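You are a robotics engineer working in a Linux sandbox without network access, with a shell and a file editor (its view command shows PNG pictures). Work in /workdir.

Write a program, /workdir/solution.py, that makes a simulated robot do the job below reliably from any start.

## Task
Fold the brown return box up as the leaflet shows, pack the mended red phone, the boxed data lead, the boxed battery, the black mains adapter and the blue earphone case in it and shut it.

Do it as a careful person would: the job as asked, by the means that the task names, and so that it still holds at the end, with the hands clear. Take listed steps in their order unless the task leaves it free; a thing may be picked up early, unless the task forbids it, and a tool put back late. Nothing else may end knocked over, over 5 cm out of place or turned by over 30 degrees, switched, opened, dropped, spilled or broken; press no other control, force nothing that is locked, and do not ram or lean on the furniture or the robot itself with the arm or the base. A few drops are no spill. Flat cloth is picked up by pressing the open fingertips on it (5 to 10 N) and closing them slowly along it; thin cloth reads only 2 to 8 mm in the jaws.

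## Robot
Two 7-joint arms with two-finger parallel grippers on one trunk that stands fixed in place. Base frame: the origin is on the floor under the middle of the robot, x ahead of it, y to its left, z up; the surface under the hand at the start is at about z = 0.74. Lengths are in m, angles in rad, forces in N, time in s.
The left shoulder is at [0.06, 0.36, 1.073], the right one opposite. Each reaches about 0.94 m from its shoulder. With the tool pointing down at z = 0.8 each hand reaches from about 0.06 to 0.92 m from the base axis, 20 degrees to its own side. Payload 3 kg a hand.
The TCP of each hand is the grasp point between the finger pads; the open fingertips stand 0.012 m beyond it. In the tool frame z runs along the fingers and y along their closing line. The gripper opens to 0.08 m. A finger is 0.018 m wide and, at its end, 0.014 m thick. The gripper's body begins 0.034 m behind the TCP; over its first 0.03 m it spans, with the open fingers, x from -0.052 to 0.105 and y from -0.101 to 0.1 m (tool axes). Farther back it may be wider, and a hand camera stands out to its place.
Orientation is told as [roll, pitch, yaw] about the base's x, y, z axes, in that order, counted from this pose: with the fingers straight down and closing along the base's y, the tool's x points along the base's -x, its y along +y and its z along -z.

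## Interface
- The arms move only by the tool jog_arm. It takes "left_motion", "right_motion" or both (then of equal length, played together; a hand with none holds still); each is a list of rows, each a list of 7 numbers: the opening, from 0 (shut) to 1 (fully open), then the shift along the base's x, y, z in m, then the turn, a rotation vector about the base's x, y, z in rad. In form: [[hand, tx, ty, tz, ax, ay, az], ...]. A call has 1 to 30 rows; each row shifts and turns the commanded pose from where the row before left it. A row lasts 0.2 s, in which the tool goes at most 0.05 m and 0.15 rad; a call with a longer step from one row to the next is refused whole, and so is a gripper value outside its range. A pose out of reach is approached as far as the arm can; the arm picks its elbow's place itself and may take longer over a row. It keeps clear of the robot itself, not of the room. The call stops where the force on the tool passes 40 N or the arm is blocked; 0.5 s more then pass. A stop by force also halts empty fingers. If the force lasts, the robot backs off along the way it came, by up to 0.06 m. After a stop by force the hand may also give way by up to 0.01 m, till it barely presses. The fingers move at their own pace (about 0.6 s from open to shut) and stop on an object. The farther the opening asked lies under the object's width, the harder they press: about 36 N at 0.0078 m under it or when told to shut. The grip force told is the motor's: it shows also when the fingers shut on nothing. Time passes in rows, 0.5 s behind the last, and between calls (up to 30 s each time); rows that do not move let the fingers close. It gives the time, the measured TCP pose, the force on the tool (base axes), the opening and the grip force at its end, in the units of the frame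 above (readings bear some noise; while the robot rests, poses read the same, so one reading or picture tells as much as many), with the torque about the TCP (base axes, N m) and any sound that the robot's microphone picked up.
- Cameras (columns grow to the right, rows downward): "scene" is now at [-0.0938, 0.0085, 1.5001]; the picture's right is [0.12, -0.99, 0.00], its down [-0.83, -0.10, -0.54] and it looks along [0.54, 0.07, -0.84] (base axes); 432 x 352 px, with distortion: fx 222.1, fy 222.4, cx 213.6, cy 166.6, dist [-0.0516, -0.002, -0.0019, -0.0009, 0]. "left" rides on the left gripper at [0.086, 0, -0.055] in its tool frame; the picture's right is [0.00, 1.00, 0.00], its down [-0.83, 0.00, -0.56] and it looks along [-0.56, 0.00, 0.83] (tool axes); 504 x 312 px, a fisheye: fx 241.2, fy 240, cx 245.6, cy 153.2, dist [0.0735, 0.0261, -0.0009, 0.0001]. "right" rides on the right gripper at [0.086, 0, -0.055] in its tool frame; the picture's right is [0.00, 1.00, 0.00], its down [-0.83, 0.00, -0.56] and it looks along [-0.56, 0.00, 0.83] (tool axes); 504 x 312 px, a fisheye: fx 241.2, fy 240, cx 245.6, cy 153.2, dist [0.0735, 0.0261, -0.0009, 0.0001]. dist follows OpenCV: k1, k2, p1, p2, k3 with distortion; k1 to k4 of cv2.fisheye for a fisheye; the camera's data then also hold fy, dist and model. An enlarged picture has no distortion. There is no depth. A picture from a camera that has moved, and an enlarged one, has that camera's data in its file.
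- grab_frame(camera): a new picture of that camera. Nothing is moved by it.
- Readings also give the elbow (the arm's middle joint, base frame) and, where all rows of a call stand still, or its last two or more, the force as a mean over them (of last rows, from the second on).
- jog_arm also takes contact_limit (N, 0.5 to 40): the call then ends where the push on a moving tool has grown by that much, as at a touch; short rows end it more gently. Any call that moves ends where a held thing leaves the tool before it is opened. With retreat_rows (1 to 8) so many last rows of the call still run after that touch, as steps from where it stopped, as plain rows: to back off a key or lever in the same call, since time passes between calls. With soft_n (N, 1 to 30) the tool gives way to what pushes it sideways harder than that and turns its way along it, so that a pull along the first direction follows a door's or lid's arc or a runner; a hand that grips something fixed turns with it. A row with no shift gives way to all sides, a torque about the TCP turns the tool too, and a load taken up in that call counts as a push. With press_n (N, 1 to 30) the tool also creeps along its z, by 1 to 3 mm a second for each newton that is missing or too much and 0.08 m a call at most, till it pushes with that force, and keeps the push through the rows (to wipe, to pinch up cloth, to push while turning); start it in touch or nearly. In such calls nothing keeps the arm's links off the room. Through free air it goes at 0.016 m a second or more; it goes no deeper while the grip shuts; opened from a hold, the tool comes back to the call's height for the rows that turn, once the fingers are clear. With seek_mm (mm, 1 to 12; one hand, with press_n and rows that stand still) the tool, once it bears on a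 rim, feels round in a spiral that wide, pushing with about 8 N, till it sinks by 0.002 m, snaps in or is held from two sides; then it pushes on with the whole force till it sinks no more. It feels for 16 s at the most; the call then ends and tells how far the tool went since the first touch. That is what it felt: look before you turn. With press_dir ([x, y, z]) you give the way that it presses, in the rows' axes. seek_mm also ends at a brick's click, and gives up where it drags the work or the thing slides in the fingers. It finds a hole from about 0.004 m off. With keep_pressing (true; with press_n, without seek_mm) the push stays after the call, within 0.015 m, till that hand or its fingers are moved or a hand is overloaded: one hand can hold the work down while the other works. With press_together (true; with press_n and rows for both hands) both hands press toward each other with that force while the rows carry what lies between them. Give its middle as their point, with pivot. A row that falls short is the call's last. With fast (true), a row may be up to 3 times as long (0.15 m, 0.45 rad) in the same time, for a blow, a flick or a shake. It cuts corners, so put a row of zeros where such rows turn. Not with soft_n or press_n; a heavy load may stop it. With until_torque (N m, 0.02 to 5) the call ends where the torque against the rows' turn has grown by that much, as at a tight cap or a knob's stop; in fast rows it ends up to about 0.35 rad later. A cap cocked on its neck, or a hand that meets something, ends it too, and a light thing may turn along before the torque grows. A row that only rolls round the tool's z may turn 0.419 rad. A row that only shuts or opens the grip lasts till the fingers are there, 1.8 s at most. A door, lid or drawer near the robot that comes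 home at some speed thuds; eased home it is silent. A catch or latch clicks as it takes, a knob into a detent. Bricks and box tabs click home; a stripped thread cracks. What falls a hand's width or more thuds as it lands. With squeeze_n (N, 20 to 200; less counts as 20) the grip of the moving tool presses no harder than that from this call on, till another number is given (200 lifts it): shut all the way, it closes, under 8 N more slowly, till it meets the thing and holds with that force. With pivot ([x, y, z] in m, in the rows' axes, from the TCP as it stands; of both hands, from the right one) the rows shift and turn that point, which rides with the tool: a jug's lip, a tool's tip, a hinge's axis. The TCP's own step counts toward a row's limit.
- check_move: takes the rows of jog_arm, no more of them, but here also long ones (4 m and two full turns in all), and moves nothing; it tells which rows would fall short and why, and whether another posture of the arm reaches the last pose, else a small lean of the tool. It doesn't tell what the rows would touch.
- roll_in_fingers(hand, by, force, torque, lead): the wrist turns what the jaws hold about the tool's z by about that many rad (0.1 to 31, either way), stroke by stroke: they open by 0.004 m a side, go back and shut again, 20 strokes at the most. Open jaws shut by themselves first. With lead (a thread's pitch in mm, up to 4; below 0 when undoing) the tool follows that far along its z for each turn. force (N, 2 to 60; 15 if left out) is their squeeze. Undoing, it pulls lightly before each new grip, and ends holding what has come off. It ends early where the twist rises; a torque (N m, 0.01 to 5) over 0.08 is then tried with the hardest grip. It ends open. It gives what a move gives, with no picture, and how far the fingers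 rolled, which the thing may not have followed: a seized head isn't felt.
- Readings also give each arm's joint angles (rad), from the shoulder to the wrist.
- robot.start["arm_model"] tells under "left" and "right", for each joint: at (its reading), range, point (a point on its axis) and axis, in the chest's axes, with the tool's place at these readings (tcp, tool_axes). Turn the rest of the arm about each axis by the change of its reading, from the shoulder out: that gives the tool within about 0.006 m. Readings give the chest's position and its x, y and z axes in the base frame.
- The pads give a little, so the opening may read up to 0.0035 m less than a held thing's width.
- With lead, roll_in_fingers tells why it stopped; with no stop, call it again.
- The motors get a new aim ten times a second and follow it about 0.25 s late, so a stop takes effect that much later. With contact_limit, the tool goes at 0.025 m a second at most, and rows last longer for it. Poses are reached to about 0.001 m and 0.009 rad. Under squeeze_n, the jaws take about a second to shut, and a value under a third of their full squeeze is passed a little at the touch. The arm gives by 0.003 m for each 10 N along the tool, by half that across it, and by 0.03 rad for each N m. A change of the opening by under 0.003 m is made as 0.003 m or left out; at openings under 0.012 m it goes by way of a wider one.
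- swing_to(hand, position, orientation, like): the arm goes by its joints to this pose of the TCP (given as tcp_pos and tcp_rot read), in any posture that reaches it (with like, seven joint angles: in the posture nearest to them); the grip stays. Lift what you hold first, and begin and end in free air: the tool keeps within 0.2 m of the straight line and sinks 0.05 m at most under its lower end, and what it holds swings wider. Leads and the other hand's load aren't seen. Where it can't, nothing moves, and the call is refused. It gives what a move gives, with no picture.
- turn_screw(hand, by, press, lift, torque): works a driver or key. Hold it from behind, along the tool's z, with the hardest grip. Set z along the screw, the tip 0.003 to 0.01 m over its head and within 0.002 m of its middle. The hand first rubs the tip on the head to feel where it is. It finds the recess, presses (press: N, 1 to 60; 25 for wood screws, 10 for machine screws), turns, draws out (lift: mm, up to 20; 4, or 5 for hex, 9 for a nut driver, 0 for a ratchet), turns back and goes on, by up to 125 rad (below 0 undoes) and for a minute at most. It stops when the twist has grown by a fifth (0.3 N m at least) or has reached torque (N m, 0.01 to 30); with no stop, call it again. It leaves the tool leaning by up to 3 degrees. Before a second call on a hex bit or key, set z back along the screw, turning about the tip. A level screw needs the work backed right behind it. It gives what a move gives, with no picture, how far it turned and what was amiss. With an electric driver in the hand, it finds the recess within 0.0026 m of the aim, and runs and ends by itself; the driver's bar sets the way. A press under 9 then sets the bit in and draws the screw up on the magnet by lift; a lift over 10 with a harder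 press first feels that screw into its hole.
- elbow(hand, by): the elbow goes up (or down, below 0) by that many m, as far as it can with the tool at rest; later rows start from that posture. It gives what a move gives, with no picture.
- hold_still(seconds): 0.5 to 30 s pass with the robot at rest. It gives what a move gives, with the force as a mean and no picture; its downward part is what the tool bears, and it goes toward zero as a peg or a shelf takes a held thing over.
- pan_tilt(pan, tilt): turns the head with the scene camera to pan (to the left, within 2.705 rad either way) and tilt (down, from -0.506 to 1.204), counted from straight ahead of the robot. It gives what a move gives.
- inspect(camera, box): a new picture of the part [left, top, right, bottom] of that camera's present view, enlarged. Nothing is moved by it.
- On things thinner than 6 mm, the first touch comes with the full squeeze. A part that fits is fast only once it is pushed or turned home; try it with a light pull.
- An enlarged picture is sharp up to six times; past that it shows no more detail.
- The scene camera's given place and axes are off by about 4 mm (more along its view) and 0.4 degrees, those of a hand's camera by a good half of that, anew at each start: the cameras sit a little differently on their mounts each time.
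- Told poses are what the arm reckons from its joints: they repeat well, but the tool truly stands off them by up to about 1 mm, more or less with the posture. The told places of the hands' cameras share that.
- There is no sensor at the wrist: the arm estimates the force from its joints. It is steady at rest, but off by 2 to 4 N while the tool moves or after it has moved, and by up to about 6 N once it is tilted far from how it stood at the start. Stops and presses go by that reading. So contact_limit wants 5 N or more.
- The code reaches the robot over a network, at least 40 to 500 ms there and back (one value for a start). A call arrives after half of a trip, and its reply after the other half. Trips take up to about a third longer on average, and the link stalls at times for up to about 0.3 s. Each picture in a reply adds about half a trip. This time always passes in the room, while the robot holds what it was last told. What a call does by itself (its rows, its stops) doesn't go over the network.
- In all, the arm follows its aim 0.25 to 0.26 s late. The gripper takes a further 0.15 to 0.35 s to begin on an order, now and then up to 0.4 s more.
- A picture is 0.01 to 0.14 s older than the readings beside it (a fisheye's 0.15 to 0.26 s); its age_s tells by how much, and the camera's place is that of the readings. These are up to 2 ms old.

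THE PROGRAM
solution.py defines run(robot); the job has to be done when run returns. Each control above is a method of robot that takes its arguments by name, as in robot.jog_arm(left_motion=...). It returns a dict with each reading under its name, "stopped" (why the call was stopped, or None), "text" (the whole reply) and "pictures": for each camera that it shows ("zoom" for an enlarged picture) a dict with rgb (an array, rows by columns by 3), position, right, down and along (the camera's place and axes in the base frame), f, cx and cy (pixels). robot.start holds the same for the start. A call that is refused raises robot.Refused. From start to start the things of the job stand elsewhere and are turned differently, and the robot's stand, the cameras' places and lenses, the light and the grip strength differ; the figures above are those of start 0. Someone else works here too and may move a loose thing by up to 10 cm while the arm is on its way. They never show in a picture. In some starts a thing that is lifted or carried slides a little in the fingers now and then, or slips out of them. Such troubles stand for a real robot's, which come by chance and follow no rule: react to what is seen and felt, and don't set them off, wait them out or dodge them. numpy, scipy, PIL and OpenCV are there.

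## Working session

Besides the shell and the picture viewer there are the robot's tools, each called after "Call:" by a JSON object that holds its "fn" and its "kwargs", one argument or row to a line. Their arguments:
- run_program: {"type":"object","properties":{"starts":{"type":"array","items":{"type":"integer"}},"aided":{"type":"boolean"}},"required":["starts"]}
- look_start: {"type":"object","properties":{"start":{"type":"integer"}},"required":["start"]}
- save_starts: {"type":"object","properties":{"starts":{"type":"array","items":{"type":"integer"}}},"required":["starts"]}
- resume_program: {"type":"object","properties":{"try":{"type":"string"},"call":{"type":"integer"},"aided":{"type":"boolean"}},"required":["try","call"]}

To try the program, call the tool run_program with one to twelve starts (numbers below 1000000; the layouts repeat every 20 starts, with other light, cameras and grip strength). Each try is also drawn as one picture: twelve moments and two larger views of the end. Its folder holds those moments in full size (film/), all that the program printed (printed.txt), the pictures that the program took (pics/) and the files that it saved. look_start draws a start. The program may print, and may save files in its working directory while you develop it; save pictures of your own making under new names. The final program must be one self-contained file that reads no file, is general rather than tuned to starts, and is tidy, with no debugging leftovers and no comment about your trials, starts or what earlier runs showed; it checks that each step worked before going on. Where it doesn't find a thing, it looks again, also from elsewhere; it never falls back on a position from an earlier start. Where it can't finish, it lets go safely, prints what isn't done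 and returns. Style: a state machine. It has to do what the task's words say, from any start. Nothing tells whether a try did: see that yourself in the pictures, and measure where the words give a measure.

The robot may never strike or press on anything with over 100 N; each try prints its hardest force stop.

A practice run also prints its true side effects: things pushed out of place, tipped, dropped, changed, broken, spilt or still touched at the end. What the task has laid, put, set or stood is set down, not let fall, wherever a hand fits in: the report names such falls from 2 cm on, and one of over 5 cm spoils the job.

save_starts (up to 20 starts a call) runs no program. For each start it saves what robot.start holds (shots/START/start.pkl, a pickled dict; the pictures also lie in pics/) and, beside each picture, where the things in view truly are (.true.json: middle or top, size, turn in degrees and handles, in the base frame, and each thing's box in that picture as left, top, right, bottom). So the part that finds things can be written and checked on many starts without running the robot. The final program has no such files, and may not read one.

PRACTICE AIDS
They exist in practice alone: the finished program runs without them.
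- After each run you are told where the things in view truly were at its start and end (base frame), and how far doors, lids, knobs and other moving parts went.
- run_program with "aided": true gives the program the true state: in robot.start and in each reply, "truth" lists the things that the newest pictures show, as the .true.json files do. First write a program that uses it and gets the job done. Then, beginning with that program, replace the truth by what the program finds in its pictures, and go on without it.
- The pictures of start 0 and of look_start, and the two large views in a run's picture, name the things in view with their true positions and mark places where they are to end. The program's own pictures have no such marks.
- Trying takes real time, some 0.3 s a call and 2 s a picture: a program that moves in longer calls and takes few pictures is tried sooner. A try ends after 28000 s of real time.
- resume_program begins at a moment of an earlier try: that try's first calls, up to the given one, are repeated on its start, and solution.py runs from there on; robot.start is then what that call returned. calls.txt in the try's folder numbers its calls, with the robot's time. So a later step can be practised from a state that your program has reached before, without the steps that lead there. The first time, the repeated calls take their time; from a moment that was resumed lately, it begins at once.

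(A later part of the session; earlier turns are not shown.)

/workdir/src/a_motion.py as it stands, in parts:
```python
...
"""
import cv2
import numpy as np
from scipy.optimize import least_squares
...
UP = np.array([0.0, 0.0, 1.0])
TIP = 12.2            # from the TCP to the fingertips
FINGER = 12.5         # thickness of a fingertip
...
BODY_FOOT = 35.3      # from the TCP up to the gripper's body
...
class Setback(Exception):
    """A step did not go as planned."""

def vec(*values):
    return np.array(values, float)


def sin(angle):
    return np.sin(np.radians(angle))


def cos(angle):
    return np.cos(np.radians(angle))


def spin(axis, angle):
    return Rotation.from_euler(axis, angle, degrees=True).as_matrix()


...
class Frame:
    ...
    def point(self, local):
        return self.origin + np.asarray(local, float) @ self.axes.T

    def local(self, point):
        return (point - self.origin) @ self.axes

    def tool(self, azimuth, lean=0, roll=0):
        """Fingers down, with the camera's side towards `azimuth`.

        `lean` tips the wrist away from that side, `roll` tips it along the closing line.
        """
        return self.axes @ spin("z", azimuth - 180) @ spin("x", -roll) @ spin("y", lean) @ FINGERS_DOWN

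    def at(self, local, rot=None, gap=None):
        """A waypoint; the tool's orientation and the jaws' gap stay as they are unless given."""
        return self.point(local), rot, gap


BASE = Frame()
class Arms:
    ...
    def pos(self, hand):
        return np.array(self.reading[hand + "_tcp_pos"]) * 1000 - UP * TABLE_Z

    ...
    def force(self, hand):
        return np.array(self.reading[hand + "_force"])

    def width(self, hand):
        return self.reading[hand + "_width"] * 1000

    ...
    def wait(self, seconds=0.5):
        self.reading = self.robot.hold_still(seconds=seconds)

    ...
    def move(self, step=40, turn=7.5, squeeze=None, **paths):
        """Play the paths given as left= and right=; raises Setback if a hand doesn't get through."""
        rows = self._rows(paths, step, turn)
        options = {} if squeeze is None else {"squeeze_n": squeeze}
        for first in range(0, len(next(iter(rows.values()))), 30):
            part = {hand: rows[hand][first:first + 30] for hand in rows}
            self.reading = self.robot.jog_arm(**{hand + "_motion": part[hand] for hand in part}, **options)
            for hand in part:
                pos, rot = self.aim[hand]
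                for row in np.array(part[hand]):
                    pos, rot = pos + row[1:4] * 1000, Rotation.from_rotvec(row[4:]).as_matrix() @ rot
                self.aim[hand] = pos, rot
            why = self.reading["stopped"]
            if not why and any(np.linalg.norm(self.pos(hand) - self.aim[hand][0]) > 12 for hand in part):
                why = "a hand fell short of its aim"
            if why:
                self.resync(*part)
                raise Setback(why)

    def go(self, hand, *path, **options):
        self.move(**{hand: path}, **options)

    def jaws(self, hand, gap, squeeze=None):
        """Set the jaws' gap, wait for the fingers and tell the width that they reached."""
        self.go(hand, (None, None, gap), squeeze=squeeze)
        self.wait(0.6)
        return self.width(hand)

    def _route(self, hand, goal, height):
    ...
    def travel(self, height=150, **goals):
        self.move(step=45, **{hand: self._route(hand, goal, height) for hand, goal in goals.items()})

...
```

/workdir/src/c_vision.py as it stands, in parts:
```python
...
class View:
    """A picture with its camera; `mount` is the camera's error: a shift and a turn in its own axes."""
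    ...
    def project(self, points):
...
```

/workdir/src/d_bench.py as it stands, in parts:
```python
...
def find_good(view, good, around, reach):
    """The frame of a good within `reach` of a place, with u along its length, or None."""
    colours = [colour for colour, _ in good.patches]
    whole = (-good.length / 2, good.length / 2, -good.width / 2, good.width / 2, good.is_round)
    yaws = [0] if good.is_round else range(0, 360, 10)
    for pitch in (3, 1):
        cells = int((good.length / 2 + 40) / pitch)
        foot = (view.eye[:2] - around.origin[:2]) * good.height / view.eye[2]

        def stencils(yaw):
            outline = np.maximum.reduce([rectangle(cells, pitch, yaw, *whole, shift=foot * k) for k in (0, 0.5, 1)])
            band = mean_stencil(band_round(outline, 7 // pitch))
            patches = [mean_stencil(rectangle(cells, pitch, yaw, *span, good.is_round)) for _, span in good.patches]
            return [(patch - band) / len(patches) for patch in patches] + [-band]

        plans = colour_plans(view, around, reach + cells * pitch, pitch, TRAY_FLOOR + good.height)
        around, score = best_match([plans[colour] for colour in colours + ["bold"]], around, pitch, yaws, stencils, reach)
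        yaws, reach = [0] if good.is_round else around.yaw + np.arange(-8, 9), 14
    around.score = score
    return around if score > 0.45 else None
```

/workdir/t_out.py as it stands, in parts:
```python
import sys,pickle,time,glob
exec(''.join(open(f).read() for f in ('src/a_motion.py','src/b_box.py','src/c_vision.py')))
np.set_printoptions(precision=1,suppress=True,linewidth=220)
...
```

```bash
cd /workdir; for r in 019 023 036; do echo "#### $r"; cat runs/${r}_start0/printed.txt | cut -c1-130 | grep -v '^ *$' | head -42; done
```

```text
#### 019
hold t=9.0  l [ 9.4 75.5 17.2] e[ 1.5 -0.3 7.4] F[-3. 0.6 24.2] w0.0
       (0.434, 0.16, 3.0, 0)
edge 2 f=6.6 t=15.5  r [-185.4 -20.2 13.1] e[-2.9 -0.2 0.1] F[-7.4 -0.7 -0.4] w0.0
  push [np.float64(6.8), np.float64(7.9), np.float64(7.7), np.float64(7.8), np.float64(7.8)] -0.6519390363366782
      ls=44.3 (0.435, 0.16, 3.0, 0)
      ls=17.2
d -0.14310860649646884
fold156 t=27.8  r [-82.2 -69.5 39.9] e[-1.5 0.5 5.2] F[-8.9 -4.7 11.3] w0.0
      lfe=-27.9 ls=147.4 lbe=-27.9
      lfe=-10.4 ls=76.7 lbe=-10.3
grip t=41.3  r [-113.2 0.1 49.9] e[-0.2 0.1 -0.1] F[-0.4 -0.9 0. ] w0.003
      ls=89.9 (0.433, 0.159, 2.0, 0)
slid t=42.7  r [-129.1 36.2 49.7] e[-0.2 0.1 -0.3] F[-1.1 -1.9 0. ] w0.003
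       (0.415, 0.189, 0.0, 0)
frame [0.415 0.189 0.74 ] -0.35
hold t=59.8  r [-48.7 -75.8 15.1] e[1.9 1. 9.5] F[-4.6 -7.2 22.6] w0.0
edge 3 f=7.5 t=66.8  l [184.5 19.9 13.9] e[ 3.5 -0.1 0.9] F[7.9 1.6 0.2] w0.0
  push [np.float64(7.5), np.float64(6.9), np.float64(8.6), np.float64(6.6), np.float64(6.2)] -0.5867865210564958
      rs=46.8 ls=76.7 (0.415, 0.19, 0.0, 0)
      rs=18.7
d -1.0191854024722318
fold156 t=79.2  l [82.5 74.3 41.1] e[ 2.8 -0.7 6.4] F[ 3. -1. 16.2] w0.0
      rbe=-24.1 rs=145.9 rfe=-24.1
      rbe=-9.4 rs=77.2 rfe=-9.4
       (0.415, 0.19, 0.0, 0)
frame [0.415 0.19  0.74 ] -0.0
hold t=96.6  l [ -9.2 119.5 16.6] e[ 3. -1.7 7. ] F[-3.5 0.3 24.6] w0.0
       (0.415, 0.19, 0.0, 0)
0 t=102.2  r [ 112.9 -139.1 34.9] e[ 1.4 -1.6 -0.1] F[ 1.1 -1. -0.4] w0.0
      rfe=16.7 fw=-1.8 rs=101.4 (0.415, 0.19, 0.0, 1)
30 t=104.0  r [ 93.8 -134.1 37.3] e[ 6.8 -3.2 2.3] F[ 9.6 -4.2 1.4] w0.0
      bw=2.8 rfe=30.3 fw=-10.9 wt=4.6 iw=3.4 rs=110.4 (0.414, 0.19, 0.0, 3)
  SHORT right [ 0.0117 -0.0128  0.0063]
60 t=105.9  r [ 80.8 -125.8 41.3] e[0. 0. 0.] F[ 14.2 -29.5 18.1] w0.0
      bw=4.9 rfe=44.1 fw=-19.0 wt=9.0 iw=5.1 (0.411, 0.192, -1.0, 5)
  TEXT ['stopped in row 2 (right hand): the force on the tool passed its limit at 45 N (the readings are from after the stop); the
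      bw=1.0 rfe=47.5 fw=-3.8 wt=1.6 rs=92.5 iw=1.4 (0.398, 0.201, -4.0, 1)
along t=109.7  r [110.2 -63.3 41.4] e[0.6 0.3 0.4] F[-1. -1.1 -1.5] w0.064
      rfe=143.9 rs=75.0 (0.399, 0.204, -3.0, 1)
      rfe=155.5 rs=67.4 fw=-2.5 (0.4, 0.204, -3.0, 1)
  TEXT ['stopped in row 1 (right hand): the held thing left the tool; the commanded pose is now the measured one']
pinch t=114.1  r [108.6 -62.7 44.1] e[ 0.1 -0.1 0.4] F[-1.2 0.2 -0.7] w0.0085
#### 023
      rbe=-9.4 (0.415, 0.19, 0.0, 0)
frame [0.415 0.19  0.74 ] -0.0
hold t=99.2  r [ 10.7 -120.3 16.6] e[1.3 2. 9.3] F[-1.8 -2.2 20.2] w0.0
      rfe=-9.4 lfe=-10.4 rs=77.2 ls=76.7
      rbe=11.7
      rbe=24.9
      rbe=44.8 bw=-1.1 (0.415, 0.19, 0.0, 1)
      rbe=123.4 bw=-0.1 rs=81.7 lbe=-10.3 (0.415, 0.19, 0.0, 0)
      rbe=62.0 rs=76.2
      rbe=131.3 rs=73.7
pinch t=117.7  l [110.1 62.8 45.2] e[ 0.6 -0.7 1.2] F[0.6 0.3 0.1] w0.0105
      rbe=169.6 rs=85.9
      rbe=86.7 rs=75.0
hold t=132.6  l [-10.4 119.4 16.5] e[ 1.6 -0.7 8.7] F[-4.3 1.9 23.9] w0.0
       (0.414, 0.189, 0.0, 0)
      rfe=11.3 rs=79.3 (0.414, 0.189, 0.0, 0)
      rfe=25.1 rs=85.9
      rfe=44.6
      rfe=124.8 rs=82.4 (0.414, 0.189, 0.0, 0)
      rfe=62.7 rs=76.5
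      rfe=132.1 rs=74.7
pinch t=151.2  r [109.6 -63.9 43.6] e[ 0.1 -0.4 -0.4] F[-1.7 -0.3 0.1] w0.008
      rfe=172.0 rs=88.4 (0.415, 0.189, 0.0, 0)
      rfe=87.8 rs=74.7
slid t=171.2  r [-109.7 0.7 49.2] e[ 1.8 0.7 -0.8] F[-1.7 0.8 -0.6] w0.003
       (0.512, 0.17, 0.0, 0)
frame [0.512 0.17  0.74 ] 0.35
hold t=188.2  r [ 12. -119.7 16.8] e[ 3.4 2.3 10.3] F[-5.3 -4.8 20.1] w0.0005
      lbe=12.8
      lbe=27.2
      lbe=47.7
      lbe=122.7 ls=84.3
      lbe=61.7 ls=77.0
      lbe=130.5 ls=74.8
pinch t=206.8  l [-109.1 62.6 45.2] e[ 0.4 -0.9 1.2] F[-1.5 0.6 0. ] w0.0107
      lbe=167.9 ls=88.8
      lbe=86.2 ls=74.6
hold t=221.1  l [ -9.6 118.6 16.5] e[ 1.9 -1.9 9.4] F[-3.6 2.1 23. ] w0.0
       (0.512, 0.17, 0.0, 0)
      lfe=14.0 ls=81.0 (0.512, 0.17, 0.0, 0)
      lfe=28.9 ls=86.2
      lfe=46.9
#### 036
      wt=79.9 fw=89.6 iw=99.3 lfe=89.6 ls=88.7 (0.423, -0.004, 0.0, 0)
frame [ 0.423 -0.004  0.74 ] -0.0
hold t=380.2  r [-69.8 200.8 17.1] e[ 0.5 2.6 11.1] F[-1.3 -1.9 19.9] w0.0
table t=383.1  l [179.5 274.5 12. ] e[-1. -0.5 3. ] F[-3.2 -1.7 7.3] w0.0
appr t=385.2  l [178. 274.5 13.4] e[-0.5 -0.5 1.9] F[ 1. 0.1 -0.6] w0.0
appr t=386.3  l [175.7 275.2 12.7] e[-0.8 0.2 1.6] F[ 0.6 0. -0.4] w0.0
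edge 3 f=9.7 t=389.9  l [171.8 275.3 13.7] e[2.8 0.3 3.1] F[10.3 0.1 0.9] w0.0
  push [7.7 6.7 7.4 5.  5.4] -0.6999999999999957
      rlw=47.7 lbe=84.9 rbe=85.7 rs=88.7 (0.424, -0.003, 0.0, 0)
      rlw=19.7
d -1.6999999999999886
fold160 t=401.5  l [ 75.8 284.9 33.1] e[-0.1 -0.1 3.2] F[ 1.9 -1.9 4. ] w0.0
      rlw=157.0
fold168 t=402.5  l [ 73.3 284.9 26.2] e[-0.8 -0.1 2. ] F[1.1 0.7 2. ] w0.0
      rlw=165.9
      rlw=86.9
frame [ 0.424 -0.003  0.74 ] 0.35
slid t=420.4  r [ -1.2 -88.1 50.3] e[-1.2 -0.1 0.3] F[-2.7 -0.6 -1.1] w0.0095
       (0.514, -0.005, 0.0, 0)
frame [ 0.514 -0.005  0.74 ] -0.18
hold t=433.3  l [ 18.9 310.7 17. ] e[0.9 0.3 8.6] F[-4.7 -1. 22.8] w0.0
table t=436.3  r [-182.5 235.1 12.1] e[-2. 0.1 3.1] F[-4.4 -3.8 7. ] w0.0
appr t=438.5  r [-179.8 235.1 12.8] e[-1.3 0.1 0. ] F[-2.7 -0.4 -1.1] w0.0
appr t=439.5  r [-177.8 235.4 13.2] e[-1.3 0.4 0.3] F[-2. -0.3 -1.3] w0.0
edge 4 f=9.2 t=444.7  r [-173. 236. 12.9] e[-5.5 1. -0. ] F[-11.2 -1.8 1.7] w0.0
  push [8.6 7.3 6.4 8.2 7.8] -0.06126434339353892
      llw=47.4 (0.515, -0.005, 0.0, 0)
      llw=19.4
d -0.47535390981536807
fold160 t=456.6  r [-79. 231.2 30.5] e[-1.9 1.2 0.6] F[-5.1 -0.7 1.7] w0.0
      llw=159.1
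fold168 t=457.7  r [-77.2 231.4 24.8] e[-1.9 1.4 0.6] F[-4.2 -1.4 1.2] w0.0
      llw=167.1
      llw=87.9
frame [ 0.515 -0.005  0.74 ] -0.0
```

```bash
cd /workdir; python3 - <<'E'
import re
p='src/a_motion.py'; s=open(p).read()
s=s.replace('''import cv2
import numpy as np''','''from contextlib import suppress

import cv2
import numpy as np''')
s=s.replace('''def vec(*values):''','''class Slip(Setback):
    """What the jaws held has left them."""


def require(condition, complaint):
    if not condition:
        raise Setback(complaint)


def vec(*values):''')
s=s.replace('''> 12 for hand in part):''','''> 16 for hand in part):''')
s=s.replace('''                raise Setback(why)
''','''                raise Slip(why) if "held thing" in why else Setback(why)
''')
s=s.replace('''        self.go(hand, (None, None, gap), squeeze=squeeze)
        self.wait(0.6)
        return self.width(hand)
''','''        with suppress(Slip):
            self.go(hand, (None, None, gap), squeeze=squeeze)
        self.wait(0.6)
        return self.width(hand)

    def lower(self, hand, height, force=6):
        """Go down to that height in short steps, or till something bears the hand; tells whether it did."""
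        rest = self.force(hand)
        x, y, top = self.aim[hand][0]
        for z in np.linspace(top, height, int(np.ceil((top - height) / 2.5)) + 1)[1:]:
            self.go(hand, BASE.at((x, y, z)))
            if (self.force(hand) - rest)[2] > force:
                return True
        return False
''')
open(p,'w').write(s)
p='src/d_bench.py'; s=open(p).read()
s=s.replace('''    around.score = score
''','')
open(p,'w').write(s)
E
cat > src/e_eyes.py <<'E'


class Eyes:
    """Takes the pictures and keeps the cameras' calibration."""

    def __init__(self, robot, arms):
        self.robot, self.arms = robot, arms
        self.mounts = {camera: np.zeros(6) for camera in MOUNT_SPREAD}
        self.overview = None

    def grab(self, camera):
        self.arms.wait()
        return View(camera, self.robot.grab_frame(camera=camera)["pictures"][camera], self.mounts[camera])

    def turn_head(self, pan, tilt=1.0):
        self.robot.pan_tilt(pan=pan, tilt=tilt)
        self.overview = None

    def window(self, points, margin=12):
        """The part of the scene picture that holds the points."""
        self.overview = self.overview or self.grab("scene")
        size = np.array(self.overview.light.shape[::-1])
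        pixels = self.overview.project(points)
        low, high = pixels.min(0) - margin, pixels.max(0) + margin
        span = size * min(1, ((high - low) / size).max())
        corner = np.clip((low + high - span) / 2, 0, size - span)
        return [int(value) for value in (*corner, *(corner + span))]

    def zoom(self, window):
        return View("scene", self.robot.inspect(camera="scene", box=window)["pictures"]["zoom"], self.mounts["scene"])

    def zoom_round(self, place, half):
        return self.zoom(self.window(place.point([(u, v, 0) for u in (-half, half) for v in (-half, half)]), 0))

    def from_above(self, hand, point, azimuth, height=260):
        """A picture from a hand that hovers over the point."""
        hover = vec(*point[:2], height) + 20 * vec(cos(azimuth), sin(azimuth), 0)
        self.arms.travel(height, **{hand: BASE.at(hover, BASE.tool(azimuth, 14), 80)})
        return self.grab(hand)
E
cat > src/f_folds.py <<'E'


# ---------------------------------------------------------------- folding

class Crease:
    """A level crease of the box, as met by the shut fingers that bend its panel."""

    def __init__(self, name, along):
        panel = PANELS[name]
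        self.outward = np.cross(UP, panel.axis)
        self.hinge = panel.hinge + np.abs(panel.axis) * along

    def way(self, angle):
        return cos(angle) * self.outward + sin(angle) * UP

    def behind(self, angle, radius):
        """The TCP's place when the fingertip touches the panel's outer face."""
        return self.hinge + radius * self.way(angle) + CARD / 2 * self.way(angle - 90) + FINGER * self.outward + TIP * UP


class Folder:
    """The strokes that fold the box, each made with the box at its present place."""

    def __init__(self, arms, box):
        self.arms, self.box = arms, box

    def trace(self, hand, points, step):
        self.arms.go(hand, *map(self.box.at, points), step=step)

    def here(self, hand):
        return self.box.local(self.arms.aim[hand][0])

    def hold_down(self, hand, force=25):
        """Press the card onto the table below the hand."""
        arms = self.arms
        u, v, _ = self.here(hand)
        touch = CARD + np.abs(arms.aim[hand][1][2]) @ (8, 12, TIP)
        self.trace(hand, [(u, v, touch + 8)], 15)
        rest = arms.force(hand)
        self.trace(hand, [(u, v, touch - 4)], 3)
        for _ in range(2):
            excess = arms.force(hand) - rest - force * UP
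            arms.go(hand, BASE.at(arms.aim[hand][0] + excess / (5, 5, 3.6)), step=3)
        require((arms.force(hand) - rest)[2] > force / 2, "the card isn't held down")

    def pry(self, hand, crease, length, top, push=7, start=0):
        """Skim the table up to a panel's cut edge, press on it and carry it up to the angle `top`."""
        arms, outward = self.arms, crease.outward
        edge = vec(*crease.behind(start, length)[:2], TIP + 0.8)
        self.trace(hand, [edge + 7 * outward + 14 * UP], 20)
        self.trace(hand, [edge + 7 * outward - 4 * UP], 4)
        edge[2] = skim = np.clip(arms.pos(hand)[2], 11, 13.5) + 0.9
        self.trace(hand, [edge + 7 * outward + 0.5 * UP], 4)
        for distance in (5, 3):
            edge[2] -= 0.8 * (arms.pos(hand)[2] - skim)
            self.trace(hand, [edge + distance * outward], 2)
        rest = arms.force(hand)

        def pushing():
            return (arms.force(hand) - rest) @ self.box.axes @ outward

        for depth in np.arange(0, 13, 1.5):
            edge[2] -= 0.6 * (arms.pos(hand)[2] - skim)
            self.trace(hand, [edge - depth * outward], 2)
            if pushing() > push - 1:
                break
        else:
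            raise Setback("the card's edge wasn't felt")
        centre = self.here(hand) - length * crease.way(start)
        for shares in ((0.04, 0.09), (0.16, 0.22), (0.31, 0.4), (0.51, 0.62), (0.76, 0.89, 1)):
            length -= np.clip((push + 1 - pushing()) / 5, -0.5, 1.5)
            self.trace(hand, [centre + length * crease.way(start + share * (top - start)) for share in shares], 8)

    def drop_edge(self, hand, crease, length, angle):
        """Let go of a pried edge, clear of the arc on which it springs back."""
        here = self.here(hand)
        self.trace(hand, [here + 7 * crease.way(angle), here + (8 + length * (1 - cos(angle))) * crease.outward], 40)

    def overbend(self, hand, crease, length, radius, top, start=0):
        """Sweep in behind a raised panel and bend it to the angle `top`, from which it springs back."""
        entry = crease.behind(start, length) + 4 * crease.outward
        path = [entry + 2 * crease.outward + 30 * UP, entry + 6 * UP] if start < 20 else [entry + 20 * crease.way(start - 90)]
        path += [crease.behind(angle, length) - (length - radius) * UP for angle in np.arange(max(20, start), 91, 10)]
        path += [crease.behind(angle, radius) for angle in np.arange(100, top - 4, 10)]
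        self.trace(hand, path, 15)
        self.trace(hand, [crease.behind(top, radius)], 5)
        clear = crease.behind(min(75, top - 45), length)
        self.trace(hand, [crease.behind(angle, radius) for angle in np.arange(top - 10, 89, -15)] + [clear, clear + 40 * UP], 15)

    def ear_point(self, side, end, inward, outward, z):
        """A point told from the foot of an ear's crease."""
        return SIGN[side] * (SIDE_U - inward), SIGN[end] * (EAR_V + outward), z

    def turn_ear(self, hand, side, end, pinch):
        """Push an ear round with one finger, then with the other, and pinch it against its side wall."""
        arms, box = self.arms, self.box

        def points(*places):
            return [self.ear_point(side, end, *place) for place in places]

        finger = 38
        self.trace(hand, points((-42 + finger, 50, 38)), 20)
        self.trace(hand, points((-22 + finger, 51, 37), (-5 + finger, 51, 37)), 8)
        rest = arms.force(hand)
        for angles in ((5, 12), (20, 30), (40, 50, 60, 75, 90, 105)):
            self.trace(hand, points(*((51 * sin(a) + finger, 51 * cos(a), min(47, 37 + a / 5)) for a in angles)), 8)
            require(np.linalg.norm(arms.force(hand) - rest) < 12, "the ear is caught")
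        self.trace(hand, points((49 + finger, 20, 48), (42 + finger, 55, 48)), 20)
        arms.go(hand, box.at(*points((34 - finger, 55, 46)), box.tool(90 * SIGN[end])), step=20)
        self.trace(hand, points(*((49 * sin(a) - finger, 49 * cos(a), 45) for a in (55, 75, 90, 105, 122))), 10)
        with suppress(Slip):
            arms.go(hand, box.at(*points((2, -25, 44)), gap=pinch), squeeze=20)
        arms.wait(0.6)
        arms.go(hand, (None, None, 64))
        self.trace(hand, points((6, 0, 48), (6, 22, 50), (6, 22, 110)), 15)

    def roll_over(self, hand, u):
        """Carry the inner wall's edge up and over, till the front wall stands and the finger lies on the inner wall."""
        def waypoint(wall, bend, gap):
            def way(angle):
                return vec(-cos(angle), sin(angle))
            slope = wall + bend
            edge = 61.2 * way(wall) + 6.8 * way(wall + max(bend / 2, bend - 14)) + 63.5 * way(slope) + CARD / 2 * way(slope - 90)
            v, z = edge - 13 * way(max(90, slope))
            return self.box.at((u, v - WALL_V - FINGER - gap / 2, max(z + CARD / 2, 2) + TIP), gap=gap)

        for stage in (((14, 20, 0), (16, 32, 0), (17, 45, 0), (19, 60, 0), (22, 70, 0), (28, 74, 0)),
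                      ((32, 74, 14), (36, 74, 18), (41, 74, 22), (46, 74, 26), (52, 72, 30), (58, 70, 34), (64, 68, 38), (70, 66, 42)),
                      ((75, 64, 46), (80, 62, 46), (88, 62, 46)), ((89, 72, 46), (89, 82, 46))):
            self.arms.go(hand, *(waypoint(*pose) for pose in stage), step=8)

    def set_upright(self, hand, side):
        """Push a side wall upright with the gripper's body, which drives its front ear under the wall's top."""
        sign, roll = SIGN[side], 8

        def place(angle, above=0):
            inward, z = 40 * sin(angle) - 59.5 * cos(angle), CARD / 2 + 59.5 * sin(angle) + 40 * cos(angle)
            return vec(sign * (SIDE_U - inward), 90, z + above) - spin("y", sign * roll) @ (sign * 78, 0, BODY_FOOT)

        self.arms.go(hand, self.box.at(place(75, 20), self.box.tool(90, 0, sign * roll)), self.box.at(place(75, 3)), step=20)
        for angle in (82, 88, 92):
            self.trace(hand, [place(angle)], 4)
        self.trace(hand, [place(85, 3), place(80, 20)], 10)

    def pinch_wall(self, hand, u):
        """Slide the jaws down over the front wall and shut them, which folds the inner wall down."""
        for gap, z in ((46, 58), (43, 47), (36, 38), (30, 30), (36, 22), (26, 22), (0, 22)):
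            with suppress(Slip):
                self.arms.go(hand, self.box.at((u, -93.5 + max(gap, 20) / 2, z + TIP), gap=gap), step=4, squeeze=200)
        self.arms.wait()

    def press_tabs_home(self, hand, u):
        """Rock the shut jaws so that the inner finger pushes the tabs into their slots; tells whether they went in."""
        arms, box = self.arms, self.box
        clicked = False
        for roll in (3, 6, 9, 12, 15, 0):
            if roll and arms.width(hand) < 11.5:
                continue
            place = vec(u, -93.5, 22) + spin("x", roll) @ (0, arms.width(hand) / 2, TIP)
            with suppress(Slip):
                arms.go(hand, box.at(place, box.tool(180, 10, -roll)), turn=1.7)
            clicked |= "click" in arms.reading["text"]
        return clicked and arms.width(hand) < 11
E
```

```text
(no output)
```

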